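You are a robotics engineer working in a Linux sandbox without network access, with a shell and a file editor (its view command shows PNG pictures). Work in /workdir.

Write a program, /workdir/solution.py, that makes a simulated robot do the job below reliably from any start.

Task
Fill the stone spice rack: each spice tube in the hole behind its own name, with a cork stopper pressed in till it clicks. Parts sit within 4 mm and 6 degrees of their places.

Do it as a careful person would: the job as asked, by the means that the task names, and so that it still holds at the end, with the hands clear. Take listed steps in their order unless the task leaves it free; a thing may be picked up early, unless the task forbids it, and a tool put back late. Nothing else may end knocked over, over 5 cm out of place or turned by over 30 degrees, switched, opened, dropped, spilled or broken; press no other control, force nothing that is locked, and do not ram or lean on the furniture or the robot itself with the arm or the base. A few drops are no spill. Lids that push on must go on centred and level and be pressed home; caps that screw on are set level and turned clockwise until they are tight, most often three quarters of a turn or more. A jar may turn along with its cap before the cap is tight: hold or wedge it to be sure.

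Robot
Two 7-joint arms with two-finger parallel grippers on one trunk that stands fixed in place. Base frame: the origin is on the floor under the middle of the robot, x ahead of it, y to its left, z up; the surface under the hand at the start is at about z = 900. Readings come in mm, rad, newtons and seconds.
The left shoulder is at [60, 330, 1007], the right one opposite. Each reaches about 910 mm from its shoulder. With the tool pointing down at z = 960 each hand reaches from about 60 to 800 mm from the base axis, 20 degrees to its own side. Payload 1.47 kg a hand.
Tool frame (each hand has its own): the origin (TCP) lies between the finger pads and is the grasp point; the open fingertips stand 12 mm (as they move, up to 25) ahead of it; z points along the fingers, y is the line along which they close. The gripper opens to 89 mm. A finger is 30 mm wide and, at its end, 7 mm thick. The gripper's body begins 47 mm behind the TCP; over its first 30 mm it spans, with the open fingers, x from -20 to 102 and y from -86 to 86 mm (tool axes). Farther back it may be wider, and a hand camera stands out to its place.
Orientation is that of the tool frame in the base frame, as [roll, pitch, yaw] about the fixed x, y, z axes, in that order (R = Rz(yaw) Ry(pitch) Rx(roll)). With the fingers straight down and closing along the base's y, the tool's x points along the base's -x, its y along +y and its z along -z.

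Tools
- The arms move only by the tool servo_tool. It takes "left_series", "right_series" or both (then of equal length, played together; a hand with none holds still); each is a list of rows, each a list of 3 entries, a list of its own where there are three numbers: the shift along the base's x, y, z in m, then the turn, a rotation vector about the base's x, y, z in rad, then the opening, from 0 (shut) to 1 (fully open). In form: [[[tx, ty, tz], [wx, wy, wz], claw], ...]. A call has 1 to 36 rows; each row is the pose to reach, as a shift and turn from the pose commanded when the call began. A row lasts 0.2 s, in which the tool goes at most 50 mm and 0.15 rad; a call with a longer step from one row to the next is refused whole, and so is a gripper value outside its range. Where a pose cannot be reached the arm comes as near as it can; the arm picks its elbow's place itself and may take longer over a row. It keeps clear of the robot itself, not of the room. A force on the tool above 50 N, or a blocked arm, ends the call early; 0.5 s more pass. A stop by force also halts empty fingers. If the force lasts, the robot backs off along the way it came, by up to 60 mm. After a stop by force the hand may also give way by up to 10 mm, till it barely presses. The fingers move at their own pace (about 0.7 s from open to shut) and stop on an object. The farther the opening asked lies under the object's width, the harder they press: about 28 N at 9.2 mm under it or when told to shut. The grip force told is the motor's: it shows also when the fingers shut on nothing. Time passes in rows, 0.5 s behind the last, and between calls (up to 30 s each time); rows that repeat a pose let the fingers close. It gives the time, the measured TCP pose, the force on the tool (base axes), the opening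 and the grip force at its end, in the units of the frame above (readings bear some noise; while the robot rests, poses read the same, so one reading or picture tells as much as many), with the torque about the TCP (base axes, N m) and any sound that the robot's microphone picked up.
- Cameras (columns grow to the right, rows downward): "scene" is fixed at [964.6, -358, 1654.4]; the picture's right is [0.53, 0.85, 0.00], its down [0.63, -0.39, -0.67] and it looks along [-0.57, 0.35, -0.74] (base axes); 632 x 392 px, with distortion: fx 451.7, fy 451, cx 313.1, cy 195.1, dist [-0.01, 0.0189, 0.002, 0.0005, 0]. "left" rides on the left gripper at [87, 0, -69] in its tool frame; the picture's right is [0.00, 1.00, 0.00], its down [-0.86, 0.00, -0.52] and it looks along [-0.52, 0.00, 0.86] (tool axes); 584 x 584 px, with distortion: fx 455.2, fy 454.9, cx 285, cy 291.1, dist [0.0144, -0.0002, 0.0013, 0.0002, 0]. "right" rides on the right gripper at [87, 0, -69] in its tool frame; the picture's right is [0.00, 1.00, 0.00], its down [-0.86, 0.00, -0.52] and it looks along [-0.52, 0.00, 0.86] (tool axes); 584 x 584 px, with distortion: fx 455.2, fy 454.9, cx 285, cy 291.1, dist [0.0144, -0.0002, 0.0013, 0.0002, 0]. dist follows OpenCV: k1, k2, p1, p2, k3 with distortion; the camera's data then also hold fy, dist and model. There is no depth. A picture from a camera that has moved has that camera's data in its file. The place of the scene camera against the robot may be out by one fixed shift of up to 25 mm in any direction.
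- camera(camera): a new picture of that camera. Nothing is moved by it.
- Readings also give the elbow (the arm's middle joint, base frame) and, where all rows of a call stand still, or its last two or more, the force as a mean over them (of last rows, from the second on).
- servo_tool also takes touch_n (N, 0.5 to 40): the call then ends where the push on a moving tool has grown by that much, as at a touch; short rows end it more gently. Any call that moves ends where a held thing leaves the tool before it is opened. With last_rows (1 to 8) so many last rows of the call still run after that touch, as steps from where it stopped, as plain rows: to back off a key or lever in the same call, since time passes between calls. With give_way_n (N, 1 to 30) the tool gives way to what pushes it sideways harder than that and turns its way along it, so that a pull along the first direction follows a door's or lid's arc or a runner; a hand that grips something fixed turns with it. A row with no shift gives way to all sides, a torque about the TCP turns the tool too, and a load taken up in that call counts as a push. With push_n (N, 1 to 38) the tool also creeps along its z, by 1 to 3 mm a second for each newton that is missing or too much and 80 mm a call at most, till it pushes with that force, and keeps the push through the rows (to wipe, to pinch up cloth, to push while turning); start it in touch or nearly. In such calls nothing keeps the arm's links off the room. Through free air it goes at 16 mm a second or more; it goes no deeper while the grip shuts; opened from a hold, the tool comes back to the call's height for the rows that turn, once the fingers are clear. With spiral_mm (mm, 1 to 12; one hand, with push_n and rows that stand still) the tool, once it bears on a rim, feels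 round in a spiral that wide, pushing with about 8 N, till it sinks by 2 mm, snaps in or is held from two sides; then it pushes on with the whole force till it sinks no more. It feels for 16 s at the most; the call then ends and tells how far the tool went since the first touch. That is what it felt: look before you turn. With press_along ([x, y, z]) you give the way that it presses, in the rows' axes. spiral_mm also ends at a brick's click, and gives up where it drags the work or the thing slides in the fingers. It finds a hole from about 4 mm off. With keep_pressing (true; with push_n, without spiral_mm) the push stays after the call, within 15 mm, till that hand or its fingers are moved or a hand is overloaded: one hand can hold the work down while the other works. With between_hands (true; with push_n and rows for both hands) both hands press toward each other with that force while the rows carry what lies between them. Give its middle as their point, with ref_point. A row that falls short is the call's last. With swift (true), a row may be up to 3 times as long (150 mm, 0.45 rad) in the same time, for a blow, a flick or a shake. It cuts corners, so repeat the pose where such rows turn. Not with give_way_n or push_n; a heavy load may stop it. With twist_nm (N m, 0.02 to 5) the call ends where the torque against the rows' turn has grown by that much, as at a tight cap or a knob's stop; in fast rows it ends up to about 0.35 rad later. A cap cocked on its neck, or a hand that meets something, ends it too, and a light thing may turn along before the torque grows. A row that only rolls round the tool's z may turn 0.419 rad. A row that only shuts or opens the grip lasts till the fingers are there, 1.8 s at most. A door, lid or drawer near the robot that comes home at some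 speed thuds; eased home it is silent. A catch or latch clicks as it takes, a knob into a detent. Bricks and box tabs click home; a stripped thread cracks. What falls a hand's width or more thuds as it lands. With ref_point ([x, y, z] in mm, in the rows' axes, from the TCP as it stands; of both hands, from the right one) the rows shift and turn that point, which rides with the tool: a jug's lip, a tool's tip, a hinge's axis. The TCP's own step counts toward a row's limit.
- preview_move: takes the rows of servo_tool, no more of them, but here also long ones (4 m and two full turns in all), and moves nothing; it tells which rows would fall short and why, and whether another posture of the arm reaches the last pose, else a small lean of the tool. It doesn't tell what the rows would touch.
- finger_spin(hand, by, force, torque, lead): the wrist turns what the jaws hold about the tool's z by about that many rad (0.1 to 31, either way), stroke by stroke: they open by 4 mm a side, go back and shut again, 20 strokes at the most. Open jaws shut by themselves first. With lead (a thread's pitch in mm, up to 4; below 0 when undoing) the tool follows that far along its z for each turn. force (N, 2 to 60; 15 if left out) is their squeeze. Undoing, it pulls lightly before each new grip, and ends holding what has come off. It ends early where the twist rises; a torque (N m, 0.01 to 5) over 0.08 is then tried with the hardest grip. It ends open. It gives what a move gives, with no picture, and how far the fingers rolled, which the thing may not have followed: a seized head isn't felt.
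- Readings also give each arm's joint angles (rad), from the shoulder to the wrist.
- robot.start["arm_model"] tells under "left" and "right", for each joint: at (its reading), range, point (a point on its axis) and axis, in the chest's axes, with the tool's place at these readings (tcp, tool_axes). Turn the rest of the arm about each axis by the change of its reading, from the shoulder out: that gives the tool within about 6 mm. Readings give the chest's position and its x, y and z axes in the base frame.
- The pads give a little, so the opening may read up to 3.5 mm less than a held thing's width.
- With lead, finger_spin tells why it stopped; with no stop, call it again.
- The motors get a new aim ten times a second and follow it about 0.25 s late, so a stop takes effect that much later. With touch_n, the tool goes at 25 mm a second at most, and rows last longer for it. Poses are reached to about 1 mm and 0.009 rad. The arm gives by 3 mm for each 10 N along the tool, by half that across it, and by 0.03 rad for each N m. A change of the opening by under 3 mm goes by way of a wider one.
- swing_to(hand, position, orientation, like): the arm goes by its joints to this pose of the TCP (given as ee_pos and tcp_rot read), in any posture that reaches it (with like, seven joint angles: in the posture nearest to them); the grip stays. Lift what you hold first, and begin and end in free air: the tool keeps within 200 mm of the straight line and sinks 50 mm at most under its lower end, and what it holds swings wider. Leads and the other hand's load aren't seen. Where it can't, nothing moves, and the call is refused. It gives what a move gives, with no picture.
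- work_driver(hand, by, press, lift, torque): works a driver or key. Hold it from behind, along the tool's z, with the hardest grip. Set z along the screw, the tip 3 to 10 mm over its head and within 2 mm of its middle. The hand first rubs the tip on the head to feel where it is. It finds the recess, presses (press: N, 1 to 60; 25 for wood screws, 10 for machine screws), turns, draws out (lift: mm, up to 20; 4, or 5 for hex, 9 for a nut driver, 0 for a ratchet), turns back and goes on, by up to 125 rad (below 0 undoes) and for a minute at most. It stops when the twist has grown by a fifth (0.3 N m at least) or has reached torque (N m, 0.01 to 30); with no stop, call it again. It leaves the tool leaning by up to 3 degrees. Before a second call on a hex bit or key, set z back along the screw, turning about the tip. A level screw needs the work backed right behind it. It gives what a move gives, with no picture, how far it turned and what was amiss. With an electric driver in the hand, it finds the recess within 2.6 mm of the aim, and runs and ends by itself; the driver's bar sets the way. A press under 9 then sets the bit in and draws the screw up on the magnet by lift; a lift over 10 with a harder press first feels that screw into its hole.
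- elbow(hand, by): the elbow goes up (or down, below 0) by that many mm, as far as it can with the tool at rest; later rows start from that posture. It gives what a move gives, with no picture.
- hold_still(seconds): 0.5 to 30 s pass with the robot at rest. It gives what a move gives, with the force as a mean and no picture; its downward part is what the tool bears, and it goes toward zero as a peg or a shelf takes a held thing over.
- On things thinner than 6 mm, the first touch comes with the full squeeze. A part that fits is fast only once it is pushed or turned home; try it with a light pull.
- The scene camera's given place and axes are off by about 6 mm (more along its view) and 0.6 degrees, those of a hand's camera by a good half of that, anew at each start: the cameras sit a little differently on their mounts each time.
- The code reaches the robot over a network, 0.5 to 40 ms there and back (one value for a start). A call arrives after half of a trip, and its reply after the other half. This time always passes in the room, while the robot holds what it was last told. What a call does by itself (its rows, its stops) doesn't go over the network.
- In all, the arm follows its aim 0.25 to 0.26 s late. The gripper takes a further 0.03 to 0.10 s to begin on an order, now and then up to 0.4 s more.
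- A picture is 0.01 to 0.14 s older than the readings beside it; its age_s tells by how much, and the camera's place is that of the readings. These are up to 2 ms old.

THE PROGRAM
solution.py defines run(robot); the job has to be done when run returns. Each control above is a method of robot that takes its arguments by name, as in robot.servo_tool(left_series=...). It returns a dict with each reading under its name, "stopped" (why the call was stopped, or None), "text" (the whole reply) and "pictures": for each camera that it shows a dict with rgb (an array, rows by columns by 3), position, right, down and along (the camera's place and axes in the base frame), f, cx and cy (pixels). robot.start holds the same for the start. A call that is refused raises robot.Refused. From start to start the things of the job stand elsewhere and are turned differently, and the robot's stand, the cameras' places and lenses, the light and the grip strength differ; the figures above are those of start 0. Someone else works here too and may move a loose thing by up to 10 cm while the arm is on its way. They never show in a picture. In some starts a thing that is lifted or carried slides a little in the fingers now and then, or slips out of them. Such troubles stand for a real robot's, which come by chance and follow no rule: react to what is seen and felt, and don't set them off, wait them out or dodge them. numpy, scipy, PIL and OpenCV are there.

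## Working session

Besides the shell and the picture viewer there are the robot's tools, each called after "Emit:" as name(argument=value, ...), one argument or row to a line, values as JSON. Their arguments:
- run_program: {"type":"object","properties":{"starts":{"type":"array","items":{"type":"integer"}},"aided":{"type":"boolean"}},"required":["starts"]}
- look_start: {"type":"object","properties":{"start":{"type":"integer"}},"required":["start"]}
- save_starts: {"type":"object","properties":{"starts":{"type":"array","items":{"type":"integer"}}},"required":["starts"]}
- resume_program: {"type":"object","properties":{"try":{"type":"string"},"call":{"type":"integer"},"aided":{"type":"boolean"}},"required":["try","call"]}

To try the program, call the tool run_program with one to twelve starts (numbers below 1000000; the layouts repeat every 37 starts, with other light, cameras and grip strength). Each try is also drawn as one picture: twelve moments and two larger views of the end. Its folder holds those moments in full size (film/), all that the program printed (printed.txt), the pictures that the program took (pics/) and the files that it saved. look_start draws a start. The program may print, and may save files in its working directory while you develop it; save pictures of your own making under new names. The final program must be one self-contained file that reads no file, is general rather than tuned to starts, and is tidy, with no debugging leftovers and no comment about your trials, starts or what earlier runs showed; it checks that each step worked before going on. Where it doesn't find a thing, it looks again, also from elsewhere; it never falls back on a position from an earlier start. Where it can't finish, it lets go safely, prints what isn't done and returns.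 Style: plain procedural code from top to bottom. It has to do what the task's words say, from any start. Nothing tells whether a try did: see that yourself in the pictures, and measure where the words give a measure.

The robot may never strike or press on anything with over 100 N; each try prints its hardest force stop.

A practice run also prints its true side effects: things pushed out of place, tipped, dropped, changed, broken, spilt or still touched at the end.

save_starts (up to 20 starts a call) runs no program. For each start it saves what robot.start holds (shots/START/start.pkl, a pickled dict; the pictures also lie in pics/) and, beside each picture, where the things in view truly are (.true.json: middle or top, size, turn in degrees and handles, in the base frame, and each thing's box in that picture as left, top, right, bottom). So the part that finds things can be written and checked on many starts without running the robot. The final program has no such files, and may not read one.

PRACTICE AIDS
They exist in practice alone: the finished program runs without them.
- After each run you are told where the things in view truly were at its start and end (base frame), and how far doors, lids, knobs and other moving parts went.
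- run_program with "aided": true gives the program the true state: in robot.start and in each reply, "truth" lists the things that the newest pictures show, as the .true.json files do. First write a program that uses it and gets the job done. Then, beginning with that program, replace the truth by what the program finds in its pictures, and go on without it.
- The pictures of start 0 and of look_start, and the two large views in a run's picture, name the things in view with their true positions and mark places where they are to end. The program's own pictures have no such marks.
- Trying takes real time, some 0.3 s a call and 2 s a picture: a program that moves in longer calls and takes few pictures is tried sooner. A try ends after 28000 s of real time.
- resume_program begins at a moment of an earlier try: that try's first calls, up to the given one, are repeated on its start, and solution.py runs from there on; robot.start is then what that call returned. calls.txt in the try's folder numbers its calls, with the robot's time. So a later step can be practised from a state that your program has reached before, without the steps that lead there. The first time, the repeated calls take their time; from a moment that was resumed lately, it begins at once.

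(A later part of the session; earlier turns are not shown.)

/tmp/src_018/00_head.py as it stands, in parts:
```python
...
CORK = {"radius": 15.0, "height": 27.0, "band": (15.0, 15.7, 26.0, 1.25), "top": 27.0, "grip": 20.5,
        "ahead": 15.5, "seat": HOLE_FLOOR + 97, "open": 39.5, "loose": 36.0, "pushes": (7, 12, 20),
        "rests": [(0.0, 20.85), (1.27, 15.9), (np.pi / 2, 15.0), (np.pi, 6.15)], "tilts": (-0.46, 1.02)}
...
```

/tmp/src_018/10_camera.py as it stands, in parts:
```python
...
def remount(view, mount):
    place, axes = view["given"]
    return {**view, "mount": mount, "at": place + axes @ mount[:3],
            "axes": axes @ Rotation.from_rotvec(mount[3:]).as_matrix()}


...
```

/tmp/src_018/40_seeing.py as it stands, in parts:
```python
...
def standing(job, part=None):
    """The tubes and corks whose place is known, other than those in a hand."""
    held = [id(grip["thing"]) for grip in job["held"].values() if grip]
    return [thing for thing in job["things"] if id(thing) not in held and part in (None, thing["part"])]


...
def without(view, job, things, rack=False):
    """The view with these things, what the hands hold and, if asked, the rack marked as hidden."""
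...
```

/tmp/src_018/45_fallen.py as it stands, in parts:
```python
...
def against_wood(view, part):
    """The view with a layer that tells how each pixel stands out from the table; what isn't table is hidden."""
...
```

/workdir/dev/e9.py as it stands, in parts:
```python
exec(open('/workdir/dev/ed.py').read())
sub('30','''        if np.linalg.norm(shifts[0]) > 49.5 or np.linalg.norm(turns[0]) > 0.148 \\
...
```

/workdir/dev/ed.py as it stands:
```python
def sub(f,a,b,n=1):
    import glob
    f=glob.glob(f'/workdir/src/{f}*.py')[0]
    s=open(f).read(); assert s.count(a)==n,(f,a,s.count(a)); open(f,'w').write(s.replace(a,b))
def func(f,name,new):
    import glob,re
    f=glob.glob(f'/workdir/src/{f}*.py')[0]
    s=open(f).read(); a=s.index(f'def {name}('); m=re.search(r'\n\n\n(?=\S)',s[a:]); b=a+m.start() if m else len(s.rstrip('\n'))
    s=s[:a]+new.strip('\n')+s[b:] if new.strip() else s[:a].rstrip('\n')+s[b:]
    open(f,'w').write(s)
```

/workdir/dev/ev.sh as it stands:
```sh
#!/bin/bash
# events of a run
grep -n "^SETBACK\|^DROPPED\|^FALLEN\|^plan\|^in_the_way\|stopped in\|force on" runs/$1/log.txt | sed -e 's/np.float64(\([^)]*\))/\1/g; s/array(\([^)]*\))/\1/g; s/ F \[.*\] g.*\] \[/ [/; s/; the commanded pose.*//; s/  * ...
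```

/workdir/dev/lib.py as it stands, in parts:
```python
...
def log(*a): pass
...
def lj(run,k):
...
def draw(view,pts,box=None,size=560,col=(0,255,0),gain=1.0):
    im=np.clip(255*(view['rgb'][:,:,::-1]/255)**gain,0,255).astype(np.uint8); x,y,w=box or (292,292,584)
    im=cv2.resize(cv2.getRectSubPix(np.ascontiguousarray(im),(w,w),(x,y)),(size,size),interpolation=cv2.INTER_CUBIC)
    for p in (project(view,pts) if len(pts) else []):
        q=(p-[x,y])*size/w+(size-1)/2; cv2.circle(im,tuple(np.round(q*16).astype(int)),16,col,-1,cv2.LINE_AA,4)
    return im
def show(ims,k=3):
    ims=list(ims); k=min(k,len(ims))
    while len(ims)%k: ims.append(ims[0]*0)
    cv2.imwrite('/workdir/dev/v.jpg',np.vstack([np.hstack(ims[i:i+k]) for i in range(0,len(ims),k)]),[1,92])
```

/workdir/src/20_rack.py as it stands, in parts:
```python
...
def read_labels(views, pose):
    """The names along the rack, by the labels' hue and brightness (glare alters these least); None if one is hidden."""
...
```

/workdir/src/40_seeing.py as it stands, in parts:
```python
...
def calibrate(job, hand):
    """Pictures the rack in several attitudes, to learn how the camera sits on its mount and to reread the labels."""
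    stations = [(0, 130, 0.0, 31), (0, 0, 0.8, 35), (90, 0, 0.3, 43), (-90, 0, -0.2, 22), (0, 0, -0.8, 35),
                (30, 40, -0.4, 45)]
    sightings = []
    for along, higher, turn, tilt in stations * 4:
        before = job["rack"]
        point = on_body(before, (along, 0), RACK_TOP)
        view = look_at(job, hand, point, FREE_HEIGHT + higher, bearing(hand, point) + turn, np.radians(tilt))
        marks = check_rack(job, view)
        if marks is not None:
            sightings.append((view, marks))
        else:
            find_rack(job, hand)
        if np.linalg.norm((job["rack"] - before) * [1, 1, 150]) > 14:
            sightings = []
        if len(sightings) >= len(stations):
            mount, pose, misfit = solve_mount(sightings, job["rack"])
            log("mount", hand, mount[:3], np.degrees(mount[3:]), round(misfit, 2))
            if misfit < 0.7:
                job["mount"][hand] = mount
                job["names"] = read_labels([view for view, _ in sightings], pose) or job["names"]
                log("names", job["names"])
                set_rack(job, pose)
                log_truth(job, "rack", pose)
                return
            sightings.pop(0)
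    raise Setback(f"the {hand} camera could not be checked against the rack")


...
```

View /workdir/dev/v.jpg

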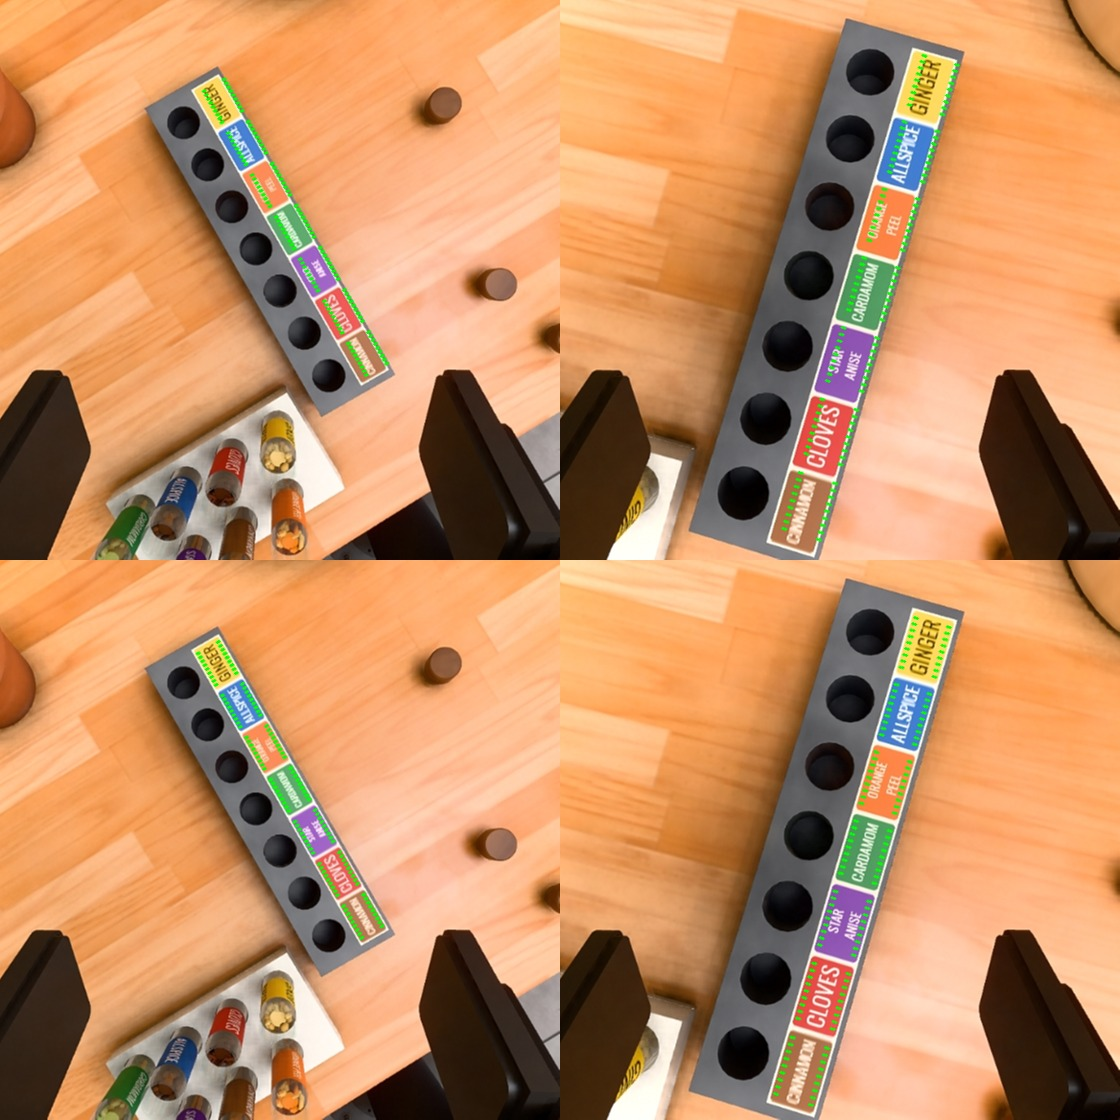

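```bash
cd /workdir && cat > /tmp/e3.py <<'E'
exec(open('dev/ed.py').read())
sub('40','read_labels([view for view, _ in sightings], pose)','read_labels([remount(view, mount) for view, _ in sightings], pose)')
E
python /tmp/e3.py; grep -l leant runs/018*/log.txt; for r in 302 316; do echo == $r; dev/ev.sh 018_start$r 150 | grep -v "^[0-9]*:plan \[[0-9.]*, [0-9.]*, " ; done
```

```text
runs/018_start304/log.txt
== 302
1:plant [905.41 162.38 900. ]
202: #124 t137.3 servo l {'touch_n': 3} [695.6 3.2 998.3] [-26. 55.4] ["stopped in row 18 (left hand): the force on the tool changed by as much as was
250: #155 t180.3 servo l {'touch_n': 3} [ 665.6 -28.3 1002.6] [17.7 24.4] ["stopped in row 16 (left hand): the force on the tool changed by as much as
285:DROPPED star anise [ 538.1 -5.4 1187.1]
286:SETBACK a part slipped out of the fingers
380: #234 t283.8 servo r {'touch_n': 3} [ 634. -58.7 1002.2] [29.7 25. ] ["stopped in row 17 (right hand): the force on the tool changed by as much as
443: #280 t336.2 servo l {'touch_n': 3} [ 602.3 -85.9 1003.4] [25.8 25.1] ["stopped in row 17 (left hand): the force on the tool changed by as much as
487: #307 t372.5 servo l {'touch_n': 3} [ 571.1 -116.5 1001.7] [22.2 24.7] ["stopped in row 18 (left hand): the force on the tool changed by as much a
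529: #332 t409.2 servo l {'touch_n': 3} [ 540.2 -145.6 1003.5] [21.7 24.7] ["stopped in row 17 (left hand): the force on the tool changed by as much a
590: #376 t460.8 servo r {'touch_n': 3} [ 504. -174.5 1031.3] [34.4 37.2] ["stopped in row 6 (right hand): the force on the tool changed by as much as
592: #377 t464.6 servo r {'push_n': 8} [ 505.9 -174.5 1003.4] [34.4 36.8] ['the right tool went since the first touch: [2.0, 0.0, -27.6]', 'stopped in
625:SETBACK the fingers did not close on the part
667:FALLEN cork [ 726.41 -229.75 913.5 ] [0. 0. 1.] ('cork stopper', [727.0, -231.0, 913.0], -65.0, 0)
709: #440 t550.5 servo r {'touch_n': 3} [ 689.8 -4.4 1038.9] [26.1 30.9] ['heard: snap', "stopped in row 10 (right hand): the force on the tool change
750:DROPPED cork [ 471.9 -432.3 1021.9]
751:SETBACK a part slipped out of the fingers
827:FALLEN cork [ 504.38 -380.98 913.5 ] [ 0. 0. -1.] ('cork stopper', [505.0, -382.0, 913.0], 34.0, 180)
828:plan [1.41, 'right', 0.1, -0.42, 1.4]
846: #524 t671.5 servo r {'touch_n': 3} [518.6 15.3 926.3] [34. 56.2] ["stopped in row 9 (right hand): the force on the tool changed by as much as was
878:FALLEN cork [527.72 20.44 913.72] [0.8 0.52 0.3 ] ('cork stopper', [528.0, 20.0, 914.0], 148.0, 73)
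879:plan [1.59, 'left', 0.58, -0.26, 1.27]
903: #561 t737.3 servo l {'touch_n': 3} [527.3 39.4 928.4] [-33.7 57.9] ["stopped in row 9 (left hand): the force on the tool changed by as much as wa
934:FALLEN cork [536.9 33.39 913.5 ] [0. 0. 1.] ('cork stopper', [537.0, 33.0, 913.0], 114.0, 0)
985: #612 t797.6 servo r {'touch_n': 3} [ 662.2 -30.1 1039.1] [25.8 25. ] ['heard: snap', "stopped in row 11 (right hand): the force on the tool chang
1035: #642 t834.2 servo r {'touch_n': 3} [ 630.7 -60.1 1040.7] [25.9 30.4] ['heard: snap', "stopped in row 10 (right hand): the force on the tool chan
1074:DROPPED cork [ 561.5 -249.9 1052.7]
1075:SETBACK a part slipped out of the fingers
1317: #795 t1044.9 servo r {'touch_n': 3} [ 601.1 -83.5 1053.4] [25.8 19.1] ["stopped in row 6 (right hand): the force on the tool changed by as much 
1319: #796 t1053.4 servo r {'push_n': 8} [ 605. -84.8 1040.7] [25.7 19.4] ['the right tool went since the first touch: [3.8, -1.3, -12.5]', 'heard: sn
1321: #797 t1054.8 servo r {'touch_n': 7} [ 605.4 -84.7 1040.6] [25.7 19.4] ["stopped in row 3 (right hand): the force on the tool changed by as much 
1372: #827 t1090.8 servo r {'touch_n': 3} [ 566.6 -117.3 1039.1] [26. 24.6] ['heard: snap', "stopped in row 11 (right hand): the force on the tool cha
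1374: #828 t1092.3 servo r {'touch_n': 7} [ 566.3 -116.3 1039.4] [26. 25.] ["stopped in row 3 (right hand): the force on the tool changed by as much a
1423: #857 t1126.3 servo r {'touch_n': 3} [ 535. -143.6 1055. ] [21.8 19.2] ["stopped in row 5 (right hand): the force on the tool changed by as much 
1425: #858 t1130.2 servo r {'push_n': 8} [ 535. -145.1 1042.1] [21.8 19.5] ['the right tool went since the first touch: [-0.7, -1.5, -12.7]', 'heard: 
1427: #859 t1131.5 servo r {'touch_n': 7} [ 535.1 -145. 1042.1] [21.8 20. ] ["stopped in row 3 (right hand): the force on the tool changed by as much 
1437:SETBACK a part is missing
1749:SETBACK a part is missing
1968:FALLEN cork [589.9 331.24 915. ] [-0.07 -1. 0. ] ('cinnamon tube', [699.0, 1.0, 963.0], -143.0, 0)
1969:SETBACK a part is missing
2105:FALLEN cork [589.79 331.35 915. ] [-0.04 -1. 0. ] ('cinnamon tube', [699.0, 1.0, 963.0], -143.0, 0)
2106:SETBACK a part is missing
2176:SETBACK a part is no longer where it was
2240:FALLEN cork [590.13 331.6 915. ] [ 0. -1. 0.] ('cinnamon tube', [699.0, 1.0, 963.0], -143.0, 0)
2241:SETBACK a part is missing
== 316
1:plant [936.76 311.02 900. ]
214: #131 t152.4 servo l {'touch_n': 3} [ 700.6 -29.2 1029.7] [-29.9 31.2] ["stopped in row 6 (left hand): the force on the tool changed by as much as
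265: #164 t211.1 servo l {'touch_n': 3} [ 673.8 2.3 1005.8] [-34.1 12.6] ["stopped in row 15 (left hand): the force on the tool changed by as much as 
300:DROPPED orange peel [ 488.1 -25.4 1193.1]
301:SETBACK a part slipped out of the fingers
567: #345 t446.7 servo l {'touch_n': 3} [ 616.9 69.3 1003.4] [-25.9 25.7] ["stopped in row 16 (left hand): the force on the tool changed by as much as
616: #377 t488.5 servo l {'touch_n': 3} [ 590.4 103.2 1002.6] [-33.9 19.4] ["stopped in row 17 (left hand): the force on the tool changed by as much a
660: #404 t523.7 servo l {'touch_n': 3} [ 562.5 135.3 1004.1] [-38.4 25.2] ["stopped in row 17 (left hand): the force on the tool changed by as much a
703: #430 t555.8 servo l {'touch_n': 3} [ 534.6 170.7 1001.9] [-34. 25.1] ["stopped in row 17 (left hand): the force on the tool changed by as much as
751: #456 t587.8 servo l {'touch_n': 3} [ 696.7 -27.9 1038.5] [-29.7 31.1] ['heard: snap', "stopped in row 9 (left hand): the force on the tool change
801: #484 t621.5 servo l {'touch_n': 3} [ 531.4 170.9 1039.8] [-25.8 25.2] ['heard: snap', "stopped in row 11 (left hand): the force on the tool chang
803: #485 t622.9 servo l {'touch_n': 7} [ 531.4 171.4 1039.7] [-25.9 25.7] ["stopped in row 3 (left hand): the force on the tool changed by as much as
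839:DROPPED cork [ 602.2 -154.7 1077. ]
840:SETBACK a part slipped out of the fingers
1163:FALLEN cork [ 542.33 -357.46 913.5 ] [ 0. 0. -1.] ('cork stopper', [544.0, -358.0, 913.0], 33.0, 180)
1164:plan [2.0, 'right', -0.52, 0.94, -1.4]
1184: #695 t908.1 servo r {'touch_n': 3} [521.7 -10.4 931.5] [118.2 -26.1] ["stopped in row 8 (right hand): the force on the tool changed by as much a
1217:FALLEN cork [512.32 -18.6 913.72] [ 0.25 -0.92 0.3 ] ('cork stopper', [514.0, -19.0, 914.0], -104.0, 73)
1218:plan [1.52, 'left', -1.3, -0.26, 1.27]
1245: #736 t973.8 servo l {'touch_n': 3} [519.7 -22.2 927.8] [-37.8 57.5] ["stopped in row 9 (left hand): the force on the tool changed by as much as 
1277:FALLEN cork [529.02 -29.19 913.5 ] [0. 0. 1.] ('cork stopper', [529.0, -29.0, 913.0], -50.0, 0)
1313: #768 t1022.1 servo l {'touch_n': 3} [ 673. 5.7 1040.8] [-37.8 25.2] ['heard: snap', "stopped in row 10 (left hand): the force on the tool change
1361: #793 t1056.2 servo l {'touch_n': 3} [ 613.8 71.8 1040.2] [-26. 30.8] ['heard: snap', "stopped in row 10 (left hand): the force on the tool chang
1363: #794 t1057.8 servo l {'touch_n': 7} [ 614.3 72.1 1040.2] [-26. 31.2] ["stopped in row 4 (left hand): the force on the tool changed by as much as
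1396:DROPPED cork [ 699.4 -158.9 1048.9]
1397:SETBACK a part slipped out of the fingers
1480:FALLEN cork [ 755.23 -196.34 913.72] [ 0.73 -0.62 0.3 ] ('cork stopper', [756.0, -197.0, 914.0], -125.0, 73)
1481:plan [1.77, 'right', -0.71, 0.58, 0.0]
1501: #874 t1190.3 servo r {'touch_n': 3} [ 519.2 -154.1 931. ] [22.4 32.9] ["stopped in row 8 (right hand): the force on the tool changed by as much 
1537:FALLEN cork [ 528.09 -146.68 913.72] [0.86 0.41 0.3 ] ('cork stopper', [529.0, -147.0, 914.0], -61.0, 73)
1538:plan [1.27, 'right', 0.44, -0.26, 1.27]
1552: #905 t1243.2 servo r {'touch_n': 3} [519.7 -34.7 930.8] [34. 57.8] ["stopped in row 8 (right hand): the force on the tool changed by as much as 
1587:FALLEN cork [528.45 -27.27 913.5 ] [0. 0. 1.] ('cork stopper', [529.0, -28.0, 913.0], -45.0, 0)
1589:plan [inf, 0.1, -2.62, 'orange peel', 'left', None]
1590:SETBACK no hand can get there
1647:plan [inf, 0.1, -2.62, 'orange peel', 'left', None]
1648:SETBACK no hand can get there
1995: #1154 t1553.8 servo l {'touch_n': 3} [ 588.8 105.8 1041.4] [-33.9 24.8] ['heard: snap', "stopped in row 11 (left hand): the force on the tool ch
1997: #1155 t1555.2 servo l {'touch_n': 7} [ 588.9 105.8 1041.3] [-33.9 25. ] ["stopped in row 3 (left hand): the force on the tool changed by as much
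2043: #1182 t1587.5 servo l {'touch_n': 3} [ 557.8 142.1 1039. ] [-46.4 31.3] ['heard: snap', "stopped in row 10 (left hand): the force on the tool ch
2055:SETBACK a part is missing
2112:plan [inf, 0.1, -2.62, 'orange peel', 'left', None]
2113:SETBACK no hand can get there
2299: #1346 t1791.5 servo l {'touch_n': 3} [ 643.3 44.1 1033. ] [-66.1 43.2] ["stopped in row 11 (left hand): the force on the tool changed by as much
2319: #1359 t1810.2 servo l {'touch_n': 3} [524. -24.2 933.4] [-38. 42.6] ["stopped in row 9 (left hand): the force on the tool changed by as much as 
2352:SETBACK a tube is not in its hole
2624:SETBACK a part is missing
2836: #1663 t2183.0 servo l {'touch_n': 3} [523.5 -30. 934.5] [-6.4 18.8] ["stopped in row 8 (left hand): the force on the tool changed by as much as 
2868:SETBACK a tube is not in its hole
3073: #1807 t2348.1 servo l {'touch_n': 3} [528.7 -27.9 935.1] [-69.7 12.4] ["stopped in row 8 (left hand): the force on the tool changed by as much a
3107:SETBACK a tube is not in its hole
```

```bash
cd /workdir && sed -n 1075,1290p runs/018_start302/log.txt | grep -v "^  #\|^find_rack\|^fit_resting" | cut -c1-160 | head -90
```

```text
SETBACK a part slipped out of the fingers
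  PIC 102 right cpu 110
TRUTH rack [-0.27  0.77] 0.4
  PIC 103 right cpu 111
spot_strays [[   0.48  374.   -142.4     0.      0.    920.85]
 [   0.01  289.    -67.4     0.26    1.57  915.  ]
 [   0.69  804.   -464.9     0.79    1.57  915.  ]
 [   0.01  294.    -77.4     0.      1.57  915.  ]
 [   0.63  519.   -219.9     0.      3.14  906.15]
 [   0.42  371.5  -117.4     4.71    1.27  915.9 ]]
  PIC 104 right cpu 116
  PIC 105 right cpu 116
  PIC 106 right cpu 119
spot_strays [[   0.    272.5    -7.5     3.4     1.27  915.9 ]
 [   0.01  285.    -95.      0.26    1.57  915.  ]
 [   0.03  285.    -77.5     4.45    1.27  915.9 ]
 [   0.01  267.5   -42.5     3.14    1.27  915.9 ]
 [   0.4   375.   -135.      3.4     1.27  915.9 ]
 [   0.38  375.    -55.      3.4     1.27  915.9 ]]
  PIC 107 right cpu 124
spot_strays [[   0.27  715.   -430.      4.19    1.27  915.9 ]
 [   0.48  925.   -110.      4.97    1.57  915.  ]
 [   0.16  685.   -435.      5.24    1.27  915.9 ]]
  PIC 108 right cpu 127
spot_strays [[   0.61  682.5  -660.      1.05    1.27  915.9 ]
 [   0.36  370.   -317.5     3.67    1.27  915.9 ]
 [   0.45  372.5  -342.5     3.4     1.27  915.9 ]
 [   0.55  520.   -217.5     0.      3.14  906.15]
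 [   0.39  370.   -200.      3.93    1.27  915.9 ]
 [   0.33  372.5  -282.5     3.4     1.27  915.9 ]]
  PIC 109 right cpu 132
spot_strays [[   0.44  540.   -202.5     2.88    1.27  915.9 ]
 [   0.27  535.   -627.5     0.79    1.57  915.  ]
 [   0.28  900.   -652.5     0.      3.14  906.15]
 [   0.16  765.   -430.      4.19    1.57  915.  ]]
  PIC 110 right cpu 135
spot_strays [[  0.02 300.    65.     5.24   1.27 915.9 ]
 [  0.03 317.5   62.5    0.     0.   920.85]
 [  0.01 275.    85.     3.67   1.57 915.  ]
 [  0.01 312.5   85.     0.     3.14 906.15]
 [  0.05 367.5   62.5    4.71   1.57 915.  ]
 [  0.01 285.    47.5    5.5    1.57 915.  ]]
  PIC 111 right cpu 141
spot_strays [[  0.39 907.5  142.5    0.     0.   920.85]
 [  0.37 905.   150.     0.     0.   920.85]
 [  0.53 862.5  160.     6.02   1.27 915.9 ]
 [  0.58 720.    35.     3.93   1.57 915.  ]
 [  0.41 930.   110.     1.05   1.27 915.9 ]
 [  0.46 857.5  145.     0.     1.27 915.9 ]]
  PIC 112 right cpu 147
  PIC 113 right cpu 147
  PIC 114 left cpu 151
spot_strays [[  0.44 562.5  407.5    1.57   1.27 915.9 ]
 [  0.59 640.   327.5    4.71   1.27 915.9 ]
 [  0.6  577.5  322.5    4.97   1.27 915.9 ]
 [  0.37 592.5  407.5    1.57   1.27 915.9 ]
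 [  0.39 402.5  405.     1.57   1.57 915.  ]
 [  0.43 732.5  410.     1.83   1.27 915.9 ]]
  PIC 115 left cpu 157
  PIC 116 left cpu 157
  PIC 117 left cpu 160
  PIC 118 left cpu 160
  PIC 119 left cpu 163
spot_strays [[  0.38 942.5  162.5    3.93   1.27 915.9 ]
 [  0.4  527.5  410.     1.05   1.27 915.9 ]
 [  0.31 885.   125.     0.79   1.27 915.9 ]
 [  0.39 637.5  412.5    0.     0.   920.85]
 [  0.44 772.5  407.5    1.57   1.27 915.9 ]
 [  0.37 577.5  412.5    0.     0.   920.85]]
next_hole [(0.055654047561584014, 3), (0.1689535968316725, 6)]
plan [1.19, 0.33, 0.59, 'cork', 'right', None]
  PIC 120 right cpu 170
looks_like_cork [ 415.85 -172.1   900.  ] 0.49 0.99999994 0.99999994
looks_like_cork [ 451.28 -299.08  900.  ] 0.37 0.99999994 0.9999999
looks_like_cork [ 424.35 -251.44  900.  ] 0.31 0.9999998 0.9999999
refit None [-0.   -0.01 -0.  ] 0.9
TRUTH cork [ 415.85 -172.11  900.  ] [-0.15  0.89] 
  PIC 121 right cpu 171
refit None [ 0.33 -0.14 -0.  ] 0.9
```

```bash
cd /workdir && sed -n 1075,1140p runs/018_start302/log.txt | grep "fit_resting\|PIC" | cut -c1-160 | head -40; cat > /tmp/t1.py <<'E'
exec(open('dev/lib.py').read())
ims=[]
for k in (103,104,105,108):
    j,hand,v=lj('018_start302',k)
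    w=without(v,j,standing(j),rack=True)
    v2={**v,'rgb':v['rgb']*(0.6+0.4*w['free'][...,None])}
    ims.append(draw(v2,np.array([[520,-220,913.]]),size=500))
show(ims,2)
E
python /tmp/t1.py
```

```text
  PIC 102 right cpu 110
  PIC 103 right cpu 111
  PIC 104 right cpu 116
  PIC 105 right cpu 116
fit_resting 0.53 0.36 [ 526.24 -208.62    0.77] 1.5707963267948966
fit_resting 0.47 0.35 [ 526.08 -208.88    0.44] 1.5707963267948966
fit_resting 0.6 0.4 [ 520.2  -218.95    0.  ] 3.141592653589793
fit_resting 0.46 0.4 [ 524.57 -208.88    0.74] 1.27
fit_resting 0.5 0.34 [ 522.93 -207.37    1.13] 1.5707963267948966
fit_resting 0.46 0.41 [ 525.61 -209.81    0.51] 1.27
fit_resting 0.48 0.36 [ 527.05 -212.94    0.29] 1.5707963267948966
fit_resting 0.53 0.31 [ 525.82 -206.      1.16] 1.5707963267948966
fit_resting 0.46 0.34 [ 523.08 -207.41    0.93] 1.27
fit_resting 0.48 0.28 [ 523.18 -206.06    1.35] 1.27
  PIC 106 right cpu 119
  PIC 107 right cpu 124
  PIC 108 right cpu 127
```

View /workdir/dev/v.jpg

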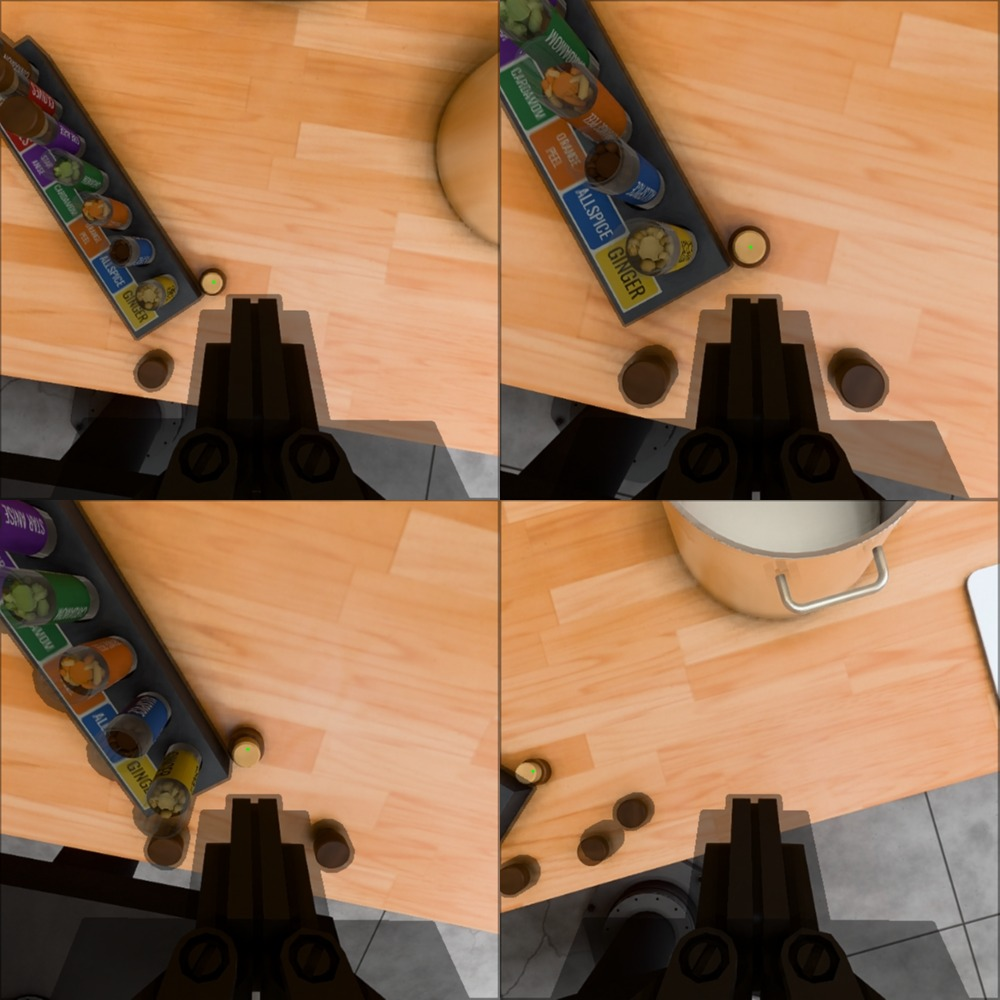

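```bash
cd /workdir && cat src/15_shapes.py; cat dev/t33.py | head -60; ls /tmp/*.pkl
```

```text
# ---------------------------------------------------------------- round things in pictures


def unit(vector):
    return vector / (np.linalg.norm(vector, axis=-1, keepdims=True) + 1e-9)


def flat_ring(count):
    angles = np.arange(count) * 2 * np.pi / count
    return np.c_[np.cos(angles), np.sin(angles), np.zeros(count)]


def ring_map(views, grid, radius, faint=0.04):
    """For each cell of a level grid, how clearly (0 to 1) the views show a circle of this radius round it."""
    step = grid[1, 0, 0] - grid[0, 0, 0]
    ticks = np.arange(-int(radius / step) - 3, int(radius / step) + 4) * step
    spoke = ticks[:, None] + 1j * ticks[None]
    ring = np.exp(-((np.abs(spoke) - radius) / step) ** 2)
    ring /= ring.sum()
    facing = ring * np.exp(2j * np.angle(spoke))
    total, in_view = 0, 0
    for view in views:
        pixels = project(view, grid)
        image = cv2.GaussianBlur(read_pixels(view["log"], pixels), (0, 0), 0.6)
        free = cv2.erode(read_pixels(view["free"], pixels), np.ones((3, 3)))
        slope = np.gradient(image, axis=0) + 1j * np.gradient(image, axis=1)
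        edge = (slope ** 2).mean(2)
        edge *= free / (np.abs(edge) + faint ** 2)
        total += sum(cv2.filter2D(np.float32(part(edge)), -1, part(facing), borderType=cv2.BORDER_CONSTANT)
                     for part in (np.real, np.imag))
        in_view += cv2.filter2D(free, -1, ring, borderType=cv2.BORDER_CONSTANT)
    return total / np.maximum(in_view + 0.1, 0.6)


def peaks(score, grid, least, apart, count):
    """The places of the highest scores, no two of them close together."""
    score, found = score.copy(), []
    while len(found) < count and score.max() > least:
        cell = np.unravel_index(np.argmax(score), score.shape)
        found.append(grid[cell])
        score[np.linalg.norm(grid - grid[cell], axis=-1) < apart] = -np.inf
    return found


def band_outline(eye, foot, axis, radius, low, high, bevel):
    """Points on the outline of a band round an axis, each with the direction that crosses the outline there.

    The outline is the upper circle, the near halves of the lower circle and of the bevel, and the two sides.
    """
    to_eye = eye - foot - axis * ((eye - foot) @ axis)
    near, distance = unit(to_eye + 1e-6), np.linalg.norm(to_eye)
    edge = np.arccos(min(radius / max(distance, 1e-6), 1.0))
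    arcs = [(radius, high, angle, 0) for angle in np.arange(48) * np.pi / 24]
    if bevel:
        arcs += [(radius - bevel, high + bevel, angle, 0) for angle in np.linspace(-1.2, 1.2, 13)]
    if distance > radius + 4:
        arcs += [(radius, low, angle, 0) for angle in np.linspace(-edge, edge, 21)]
        arcs += [(radius, z, angle, 1) for z in np.arange(low + 5, high - 4, 6) for angle in (edge, -edge)]
    radii, heights, angles, upright = np.array(arcs).T[..., None]
    spokes = np.cos(angles) * near + np.sin(angles) * np.cross(axis, near)
    points = foot + radii * spokes + heights * axis
    return points, unit(np.cross(points - eye, np.where(upright, axis, np.cross(axis, spokes))))


def outline_score(view, points, across):
    """How strongly (0 to 1) the picture shows edges at these points; leading axes of points are kept."""
    half = across * np.linalg.norm(points - view["at"], axis=-1, keepdims=True) / view["K"][0, 0]
    one, two = project(view, points + half), project(view, points - half)
    contrast = np.linalg.norm(read_pixels(view["log"], one) - read_pixels(view["log"], two), axis=-1)
    free = read_pixels(view["free"], one)
    return (contrast / (contrast + 0.15) * free).sum(-1) / (free.sum(-1) + 0.1 * free.shape[-1])


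def fit_outline(views, shape, pose_of, start, reaches, spread):
    """Moves a band (shape: radius, low, high, bevel) onto the edges in the views.

    pose_of turns the numbers that are fitted into the band's foot and axis; spread is how far each may stray.
    Gives the numbers and the share of the outline in view that lies on an edge.
    """
    numbers, share = np.array(start, float), 0.0
    for reach in reaches:
        foot, axis = pose_of(numbers)
        marks, in_view = [], 0
        for view in views:
            points, across = band_outline(view["at"], foot, axis, *shape)
            shift, strength = find_edges(view, points, across, reach)
            marks.append(np.c_[points - foot, across, shift][strength > 0.015])
            in_view += (strength > 0).sum()
        marks = np.vstack(marks)
        if len(marks) < 15:
            return numbers, 0.0

        def misses(trial):
            new_foot, new_axis = pose_of(trial)
            moved = new_foot - foot + np.cross(np.cross(axis, new_axis), marks[:, :3])
            return np.r_[(moved * marks[:, 3:6]).sum(1) - marks[:, 6], 0.2 * (trial - start) / spread]

        fit = least_squares(misses, numbers, loss="cauchy", f_scale=reach / 4, x_scale=spread)
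        numbers, share = fit.x, (np.abs(fit.fun[:len(marks)]) < 0.45).sum() / in_view
    return numbers, share


def fit_standing(views, shape, foot, reaches=(2.0, 1.0, 0.7), rise=0.01):
    """Refines the foot of an upright thing (rise: how unsure its height is); also gives the share that fits."""
    return fit_outline(views, shape, lambda place: (place, UP), foot, reaches, np.array([5.0, 5.0, rise]))
exec(open('/workdir/dev/lib.py').read())
cv2.setNumThreads(1)
from multiprocessing import Pool
def log(*a): LOG.append(a)
C=[(r,p,tc,t) for r,p,n,c,ax,tc,t in pickle.load(open('/tmp/cases.pkl','rb')) if n=='cork' and '104' not in r and not(r[-3:]=='103' and p>205) and not (r[-3:]=='109' and p>186)]
C=[(r,p,np.array([557.,232,913]) if tc[2]>950 else tc,-1 if tc[2]>950 else t) for r,p,tc,t in C]
for run in ('013_start46','013_start50','013_start40','013_start57'):
    for k in range(43,len(glob.glob(f'/workdir/runs/{run}/j*.pkl')),2):
        job,h,v=lj(run,k); mid=onto_plane(v,[[285,291]],914)[0]
        C+=[(run,k+1,np.array(t['centre'],float),t['tilt']) for t in job['truth'] if 'cork' in t['name'] and np.linalg.norm(mid[:2]-t['centre'][:2])<60 and t['centre'][2]<920]
def one(c):
    global LOG; LOG=[]
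    run,pic,tc,tilt=c
    J=[lj(run,k) for k in (pic-1,pic)]; job=J[0][0]
    fit_resting([without(x[2],job,[],rack=True) for x in J],{'part':CORK},tc+[3,-4,0])
    L=sorted(LOG,key=lambda a:-a[1]-a[2]); b=L[0]; a=leaning(b[3][2],b[4]); c=b[3][:2]+a[:2]*(13.5-band_height(CORK))
    riv=[x for x in L if abs(x[4]-b[4])>0.5 or (0<x[4]<3 and abs(wrap(x[3][2]-b[3][2]))>0.6)]
    return f"{run[9:]}/{pic} t{tilt}>{np.degrees(b[4]):.0f} {b[1]:.2f}+{b[2]:.2f} e{np.linalg.norm(c-tc[:2]):.1f} r{riv[0][1]+riv[0][2] if riv else 0:.2f}"
o=Pool(2).map(one,C)
for i in range(0,len(o),3): print(' | '.join(o[i:i+3]))
/tmp/cases.pkl
/tmp/labels.pkl
/tmp/rows.pkl
/tmp/t34.pkl
```

```bash
cd /workdir && sed -n 1900,1969p runs/018_start302/log.txt | grep "fit_resting\|PIC" | tail -14| cut -c1-160; cat > /tmp/t1.py <<'E'
exec(open('dev/lib.py').read())
import re
L=open('runs/018_start302/log.txt').read().split('\n')[:1968]
k=[int(l.split()[1]) for l in L if l.startswith('  PIC')][-1]
ims=[]
for k in (k-1,k):
    j,hand,v=lj('018_start302',k)
    ims.append(draw(v,np.array([[590,331,913.]]),size=500))
    c=against_wood(without(v,j,standing(j),rack=True),CORK)
    ims.append(draw({**v,'rgb':(128+120*c['contrast'])*c['free'][...,None]},np.array([[590,331,913.]]),size=500))
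show(ims,2)
E
python /tmp/t1.py
```

```text
  PIC 187 right cpu 309
  PIC 188 left cpu 315
  PIC 189 left cpu 322
  PIC 190 left cpu 322
fit_resting 0.47 0.74 [589.41 323.91   4.65] 1.5707963267948966
fit_resting 0.47 0.52 [591.07 323.14   4.91] 1.5707963267948966
fit_resting 0.45 0.61 [595.55 323.12   4.56] 1.5707963267948966
fit_resting 0.41 0.6 [586.69 324.01   1.5 ] 1.5707963267948966
fit_resting 0.39 0.49 [590.57 321.4    4.72] 1.27
fit_resting 0.35 0.47 [584.68 320.68   5.33] 1.5707963267948966
fit_resting 0.37 0.62 [591.58 319.17   4.84] 1.27
fit_resting 0.35 0.7 [587.11 320.59   1.82] 1.5707963267948966
fit_resting 0.39 0.6 [590.1  320.19   4.62] 1.27
fit_resting 0.41 0.62 [586.37 323.84   1.5 ] 1.5707963267948966
```

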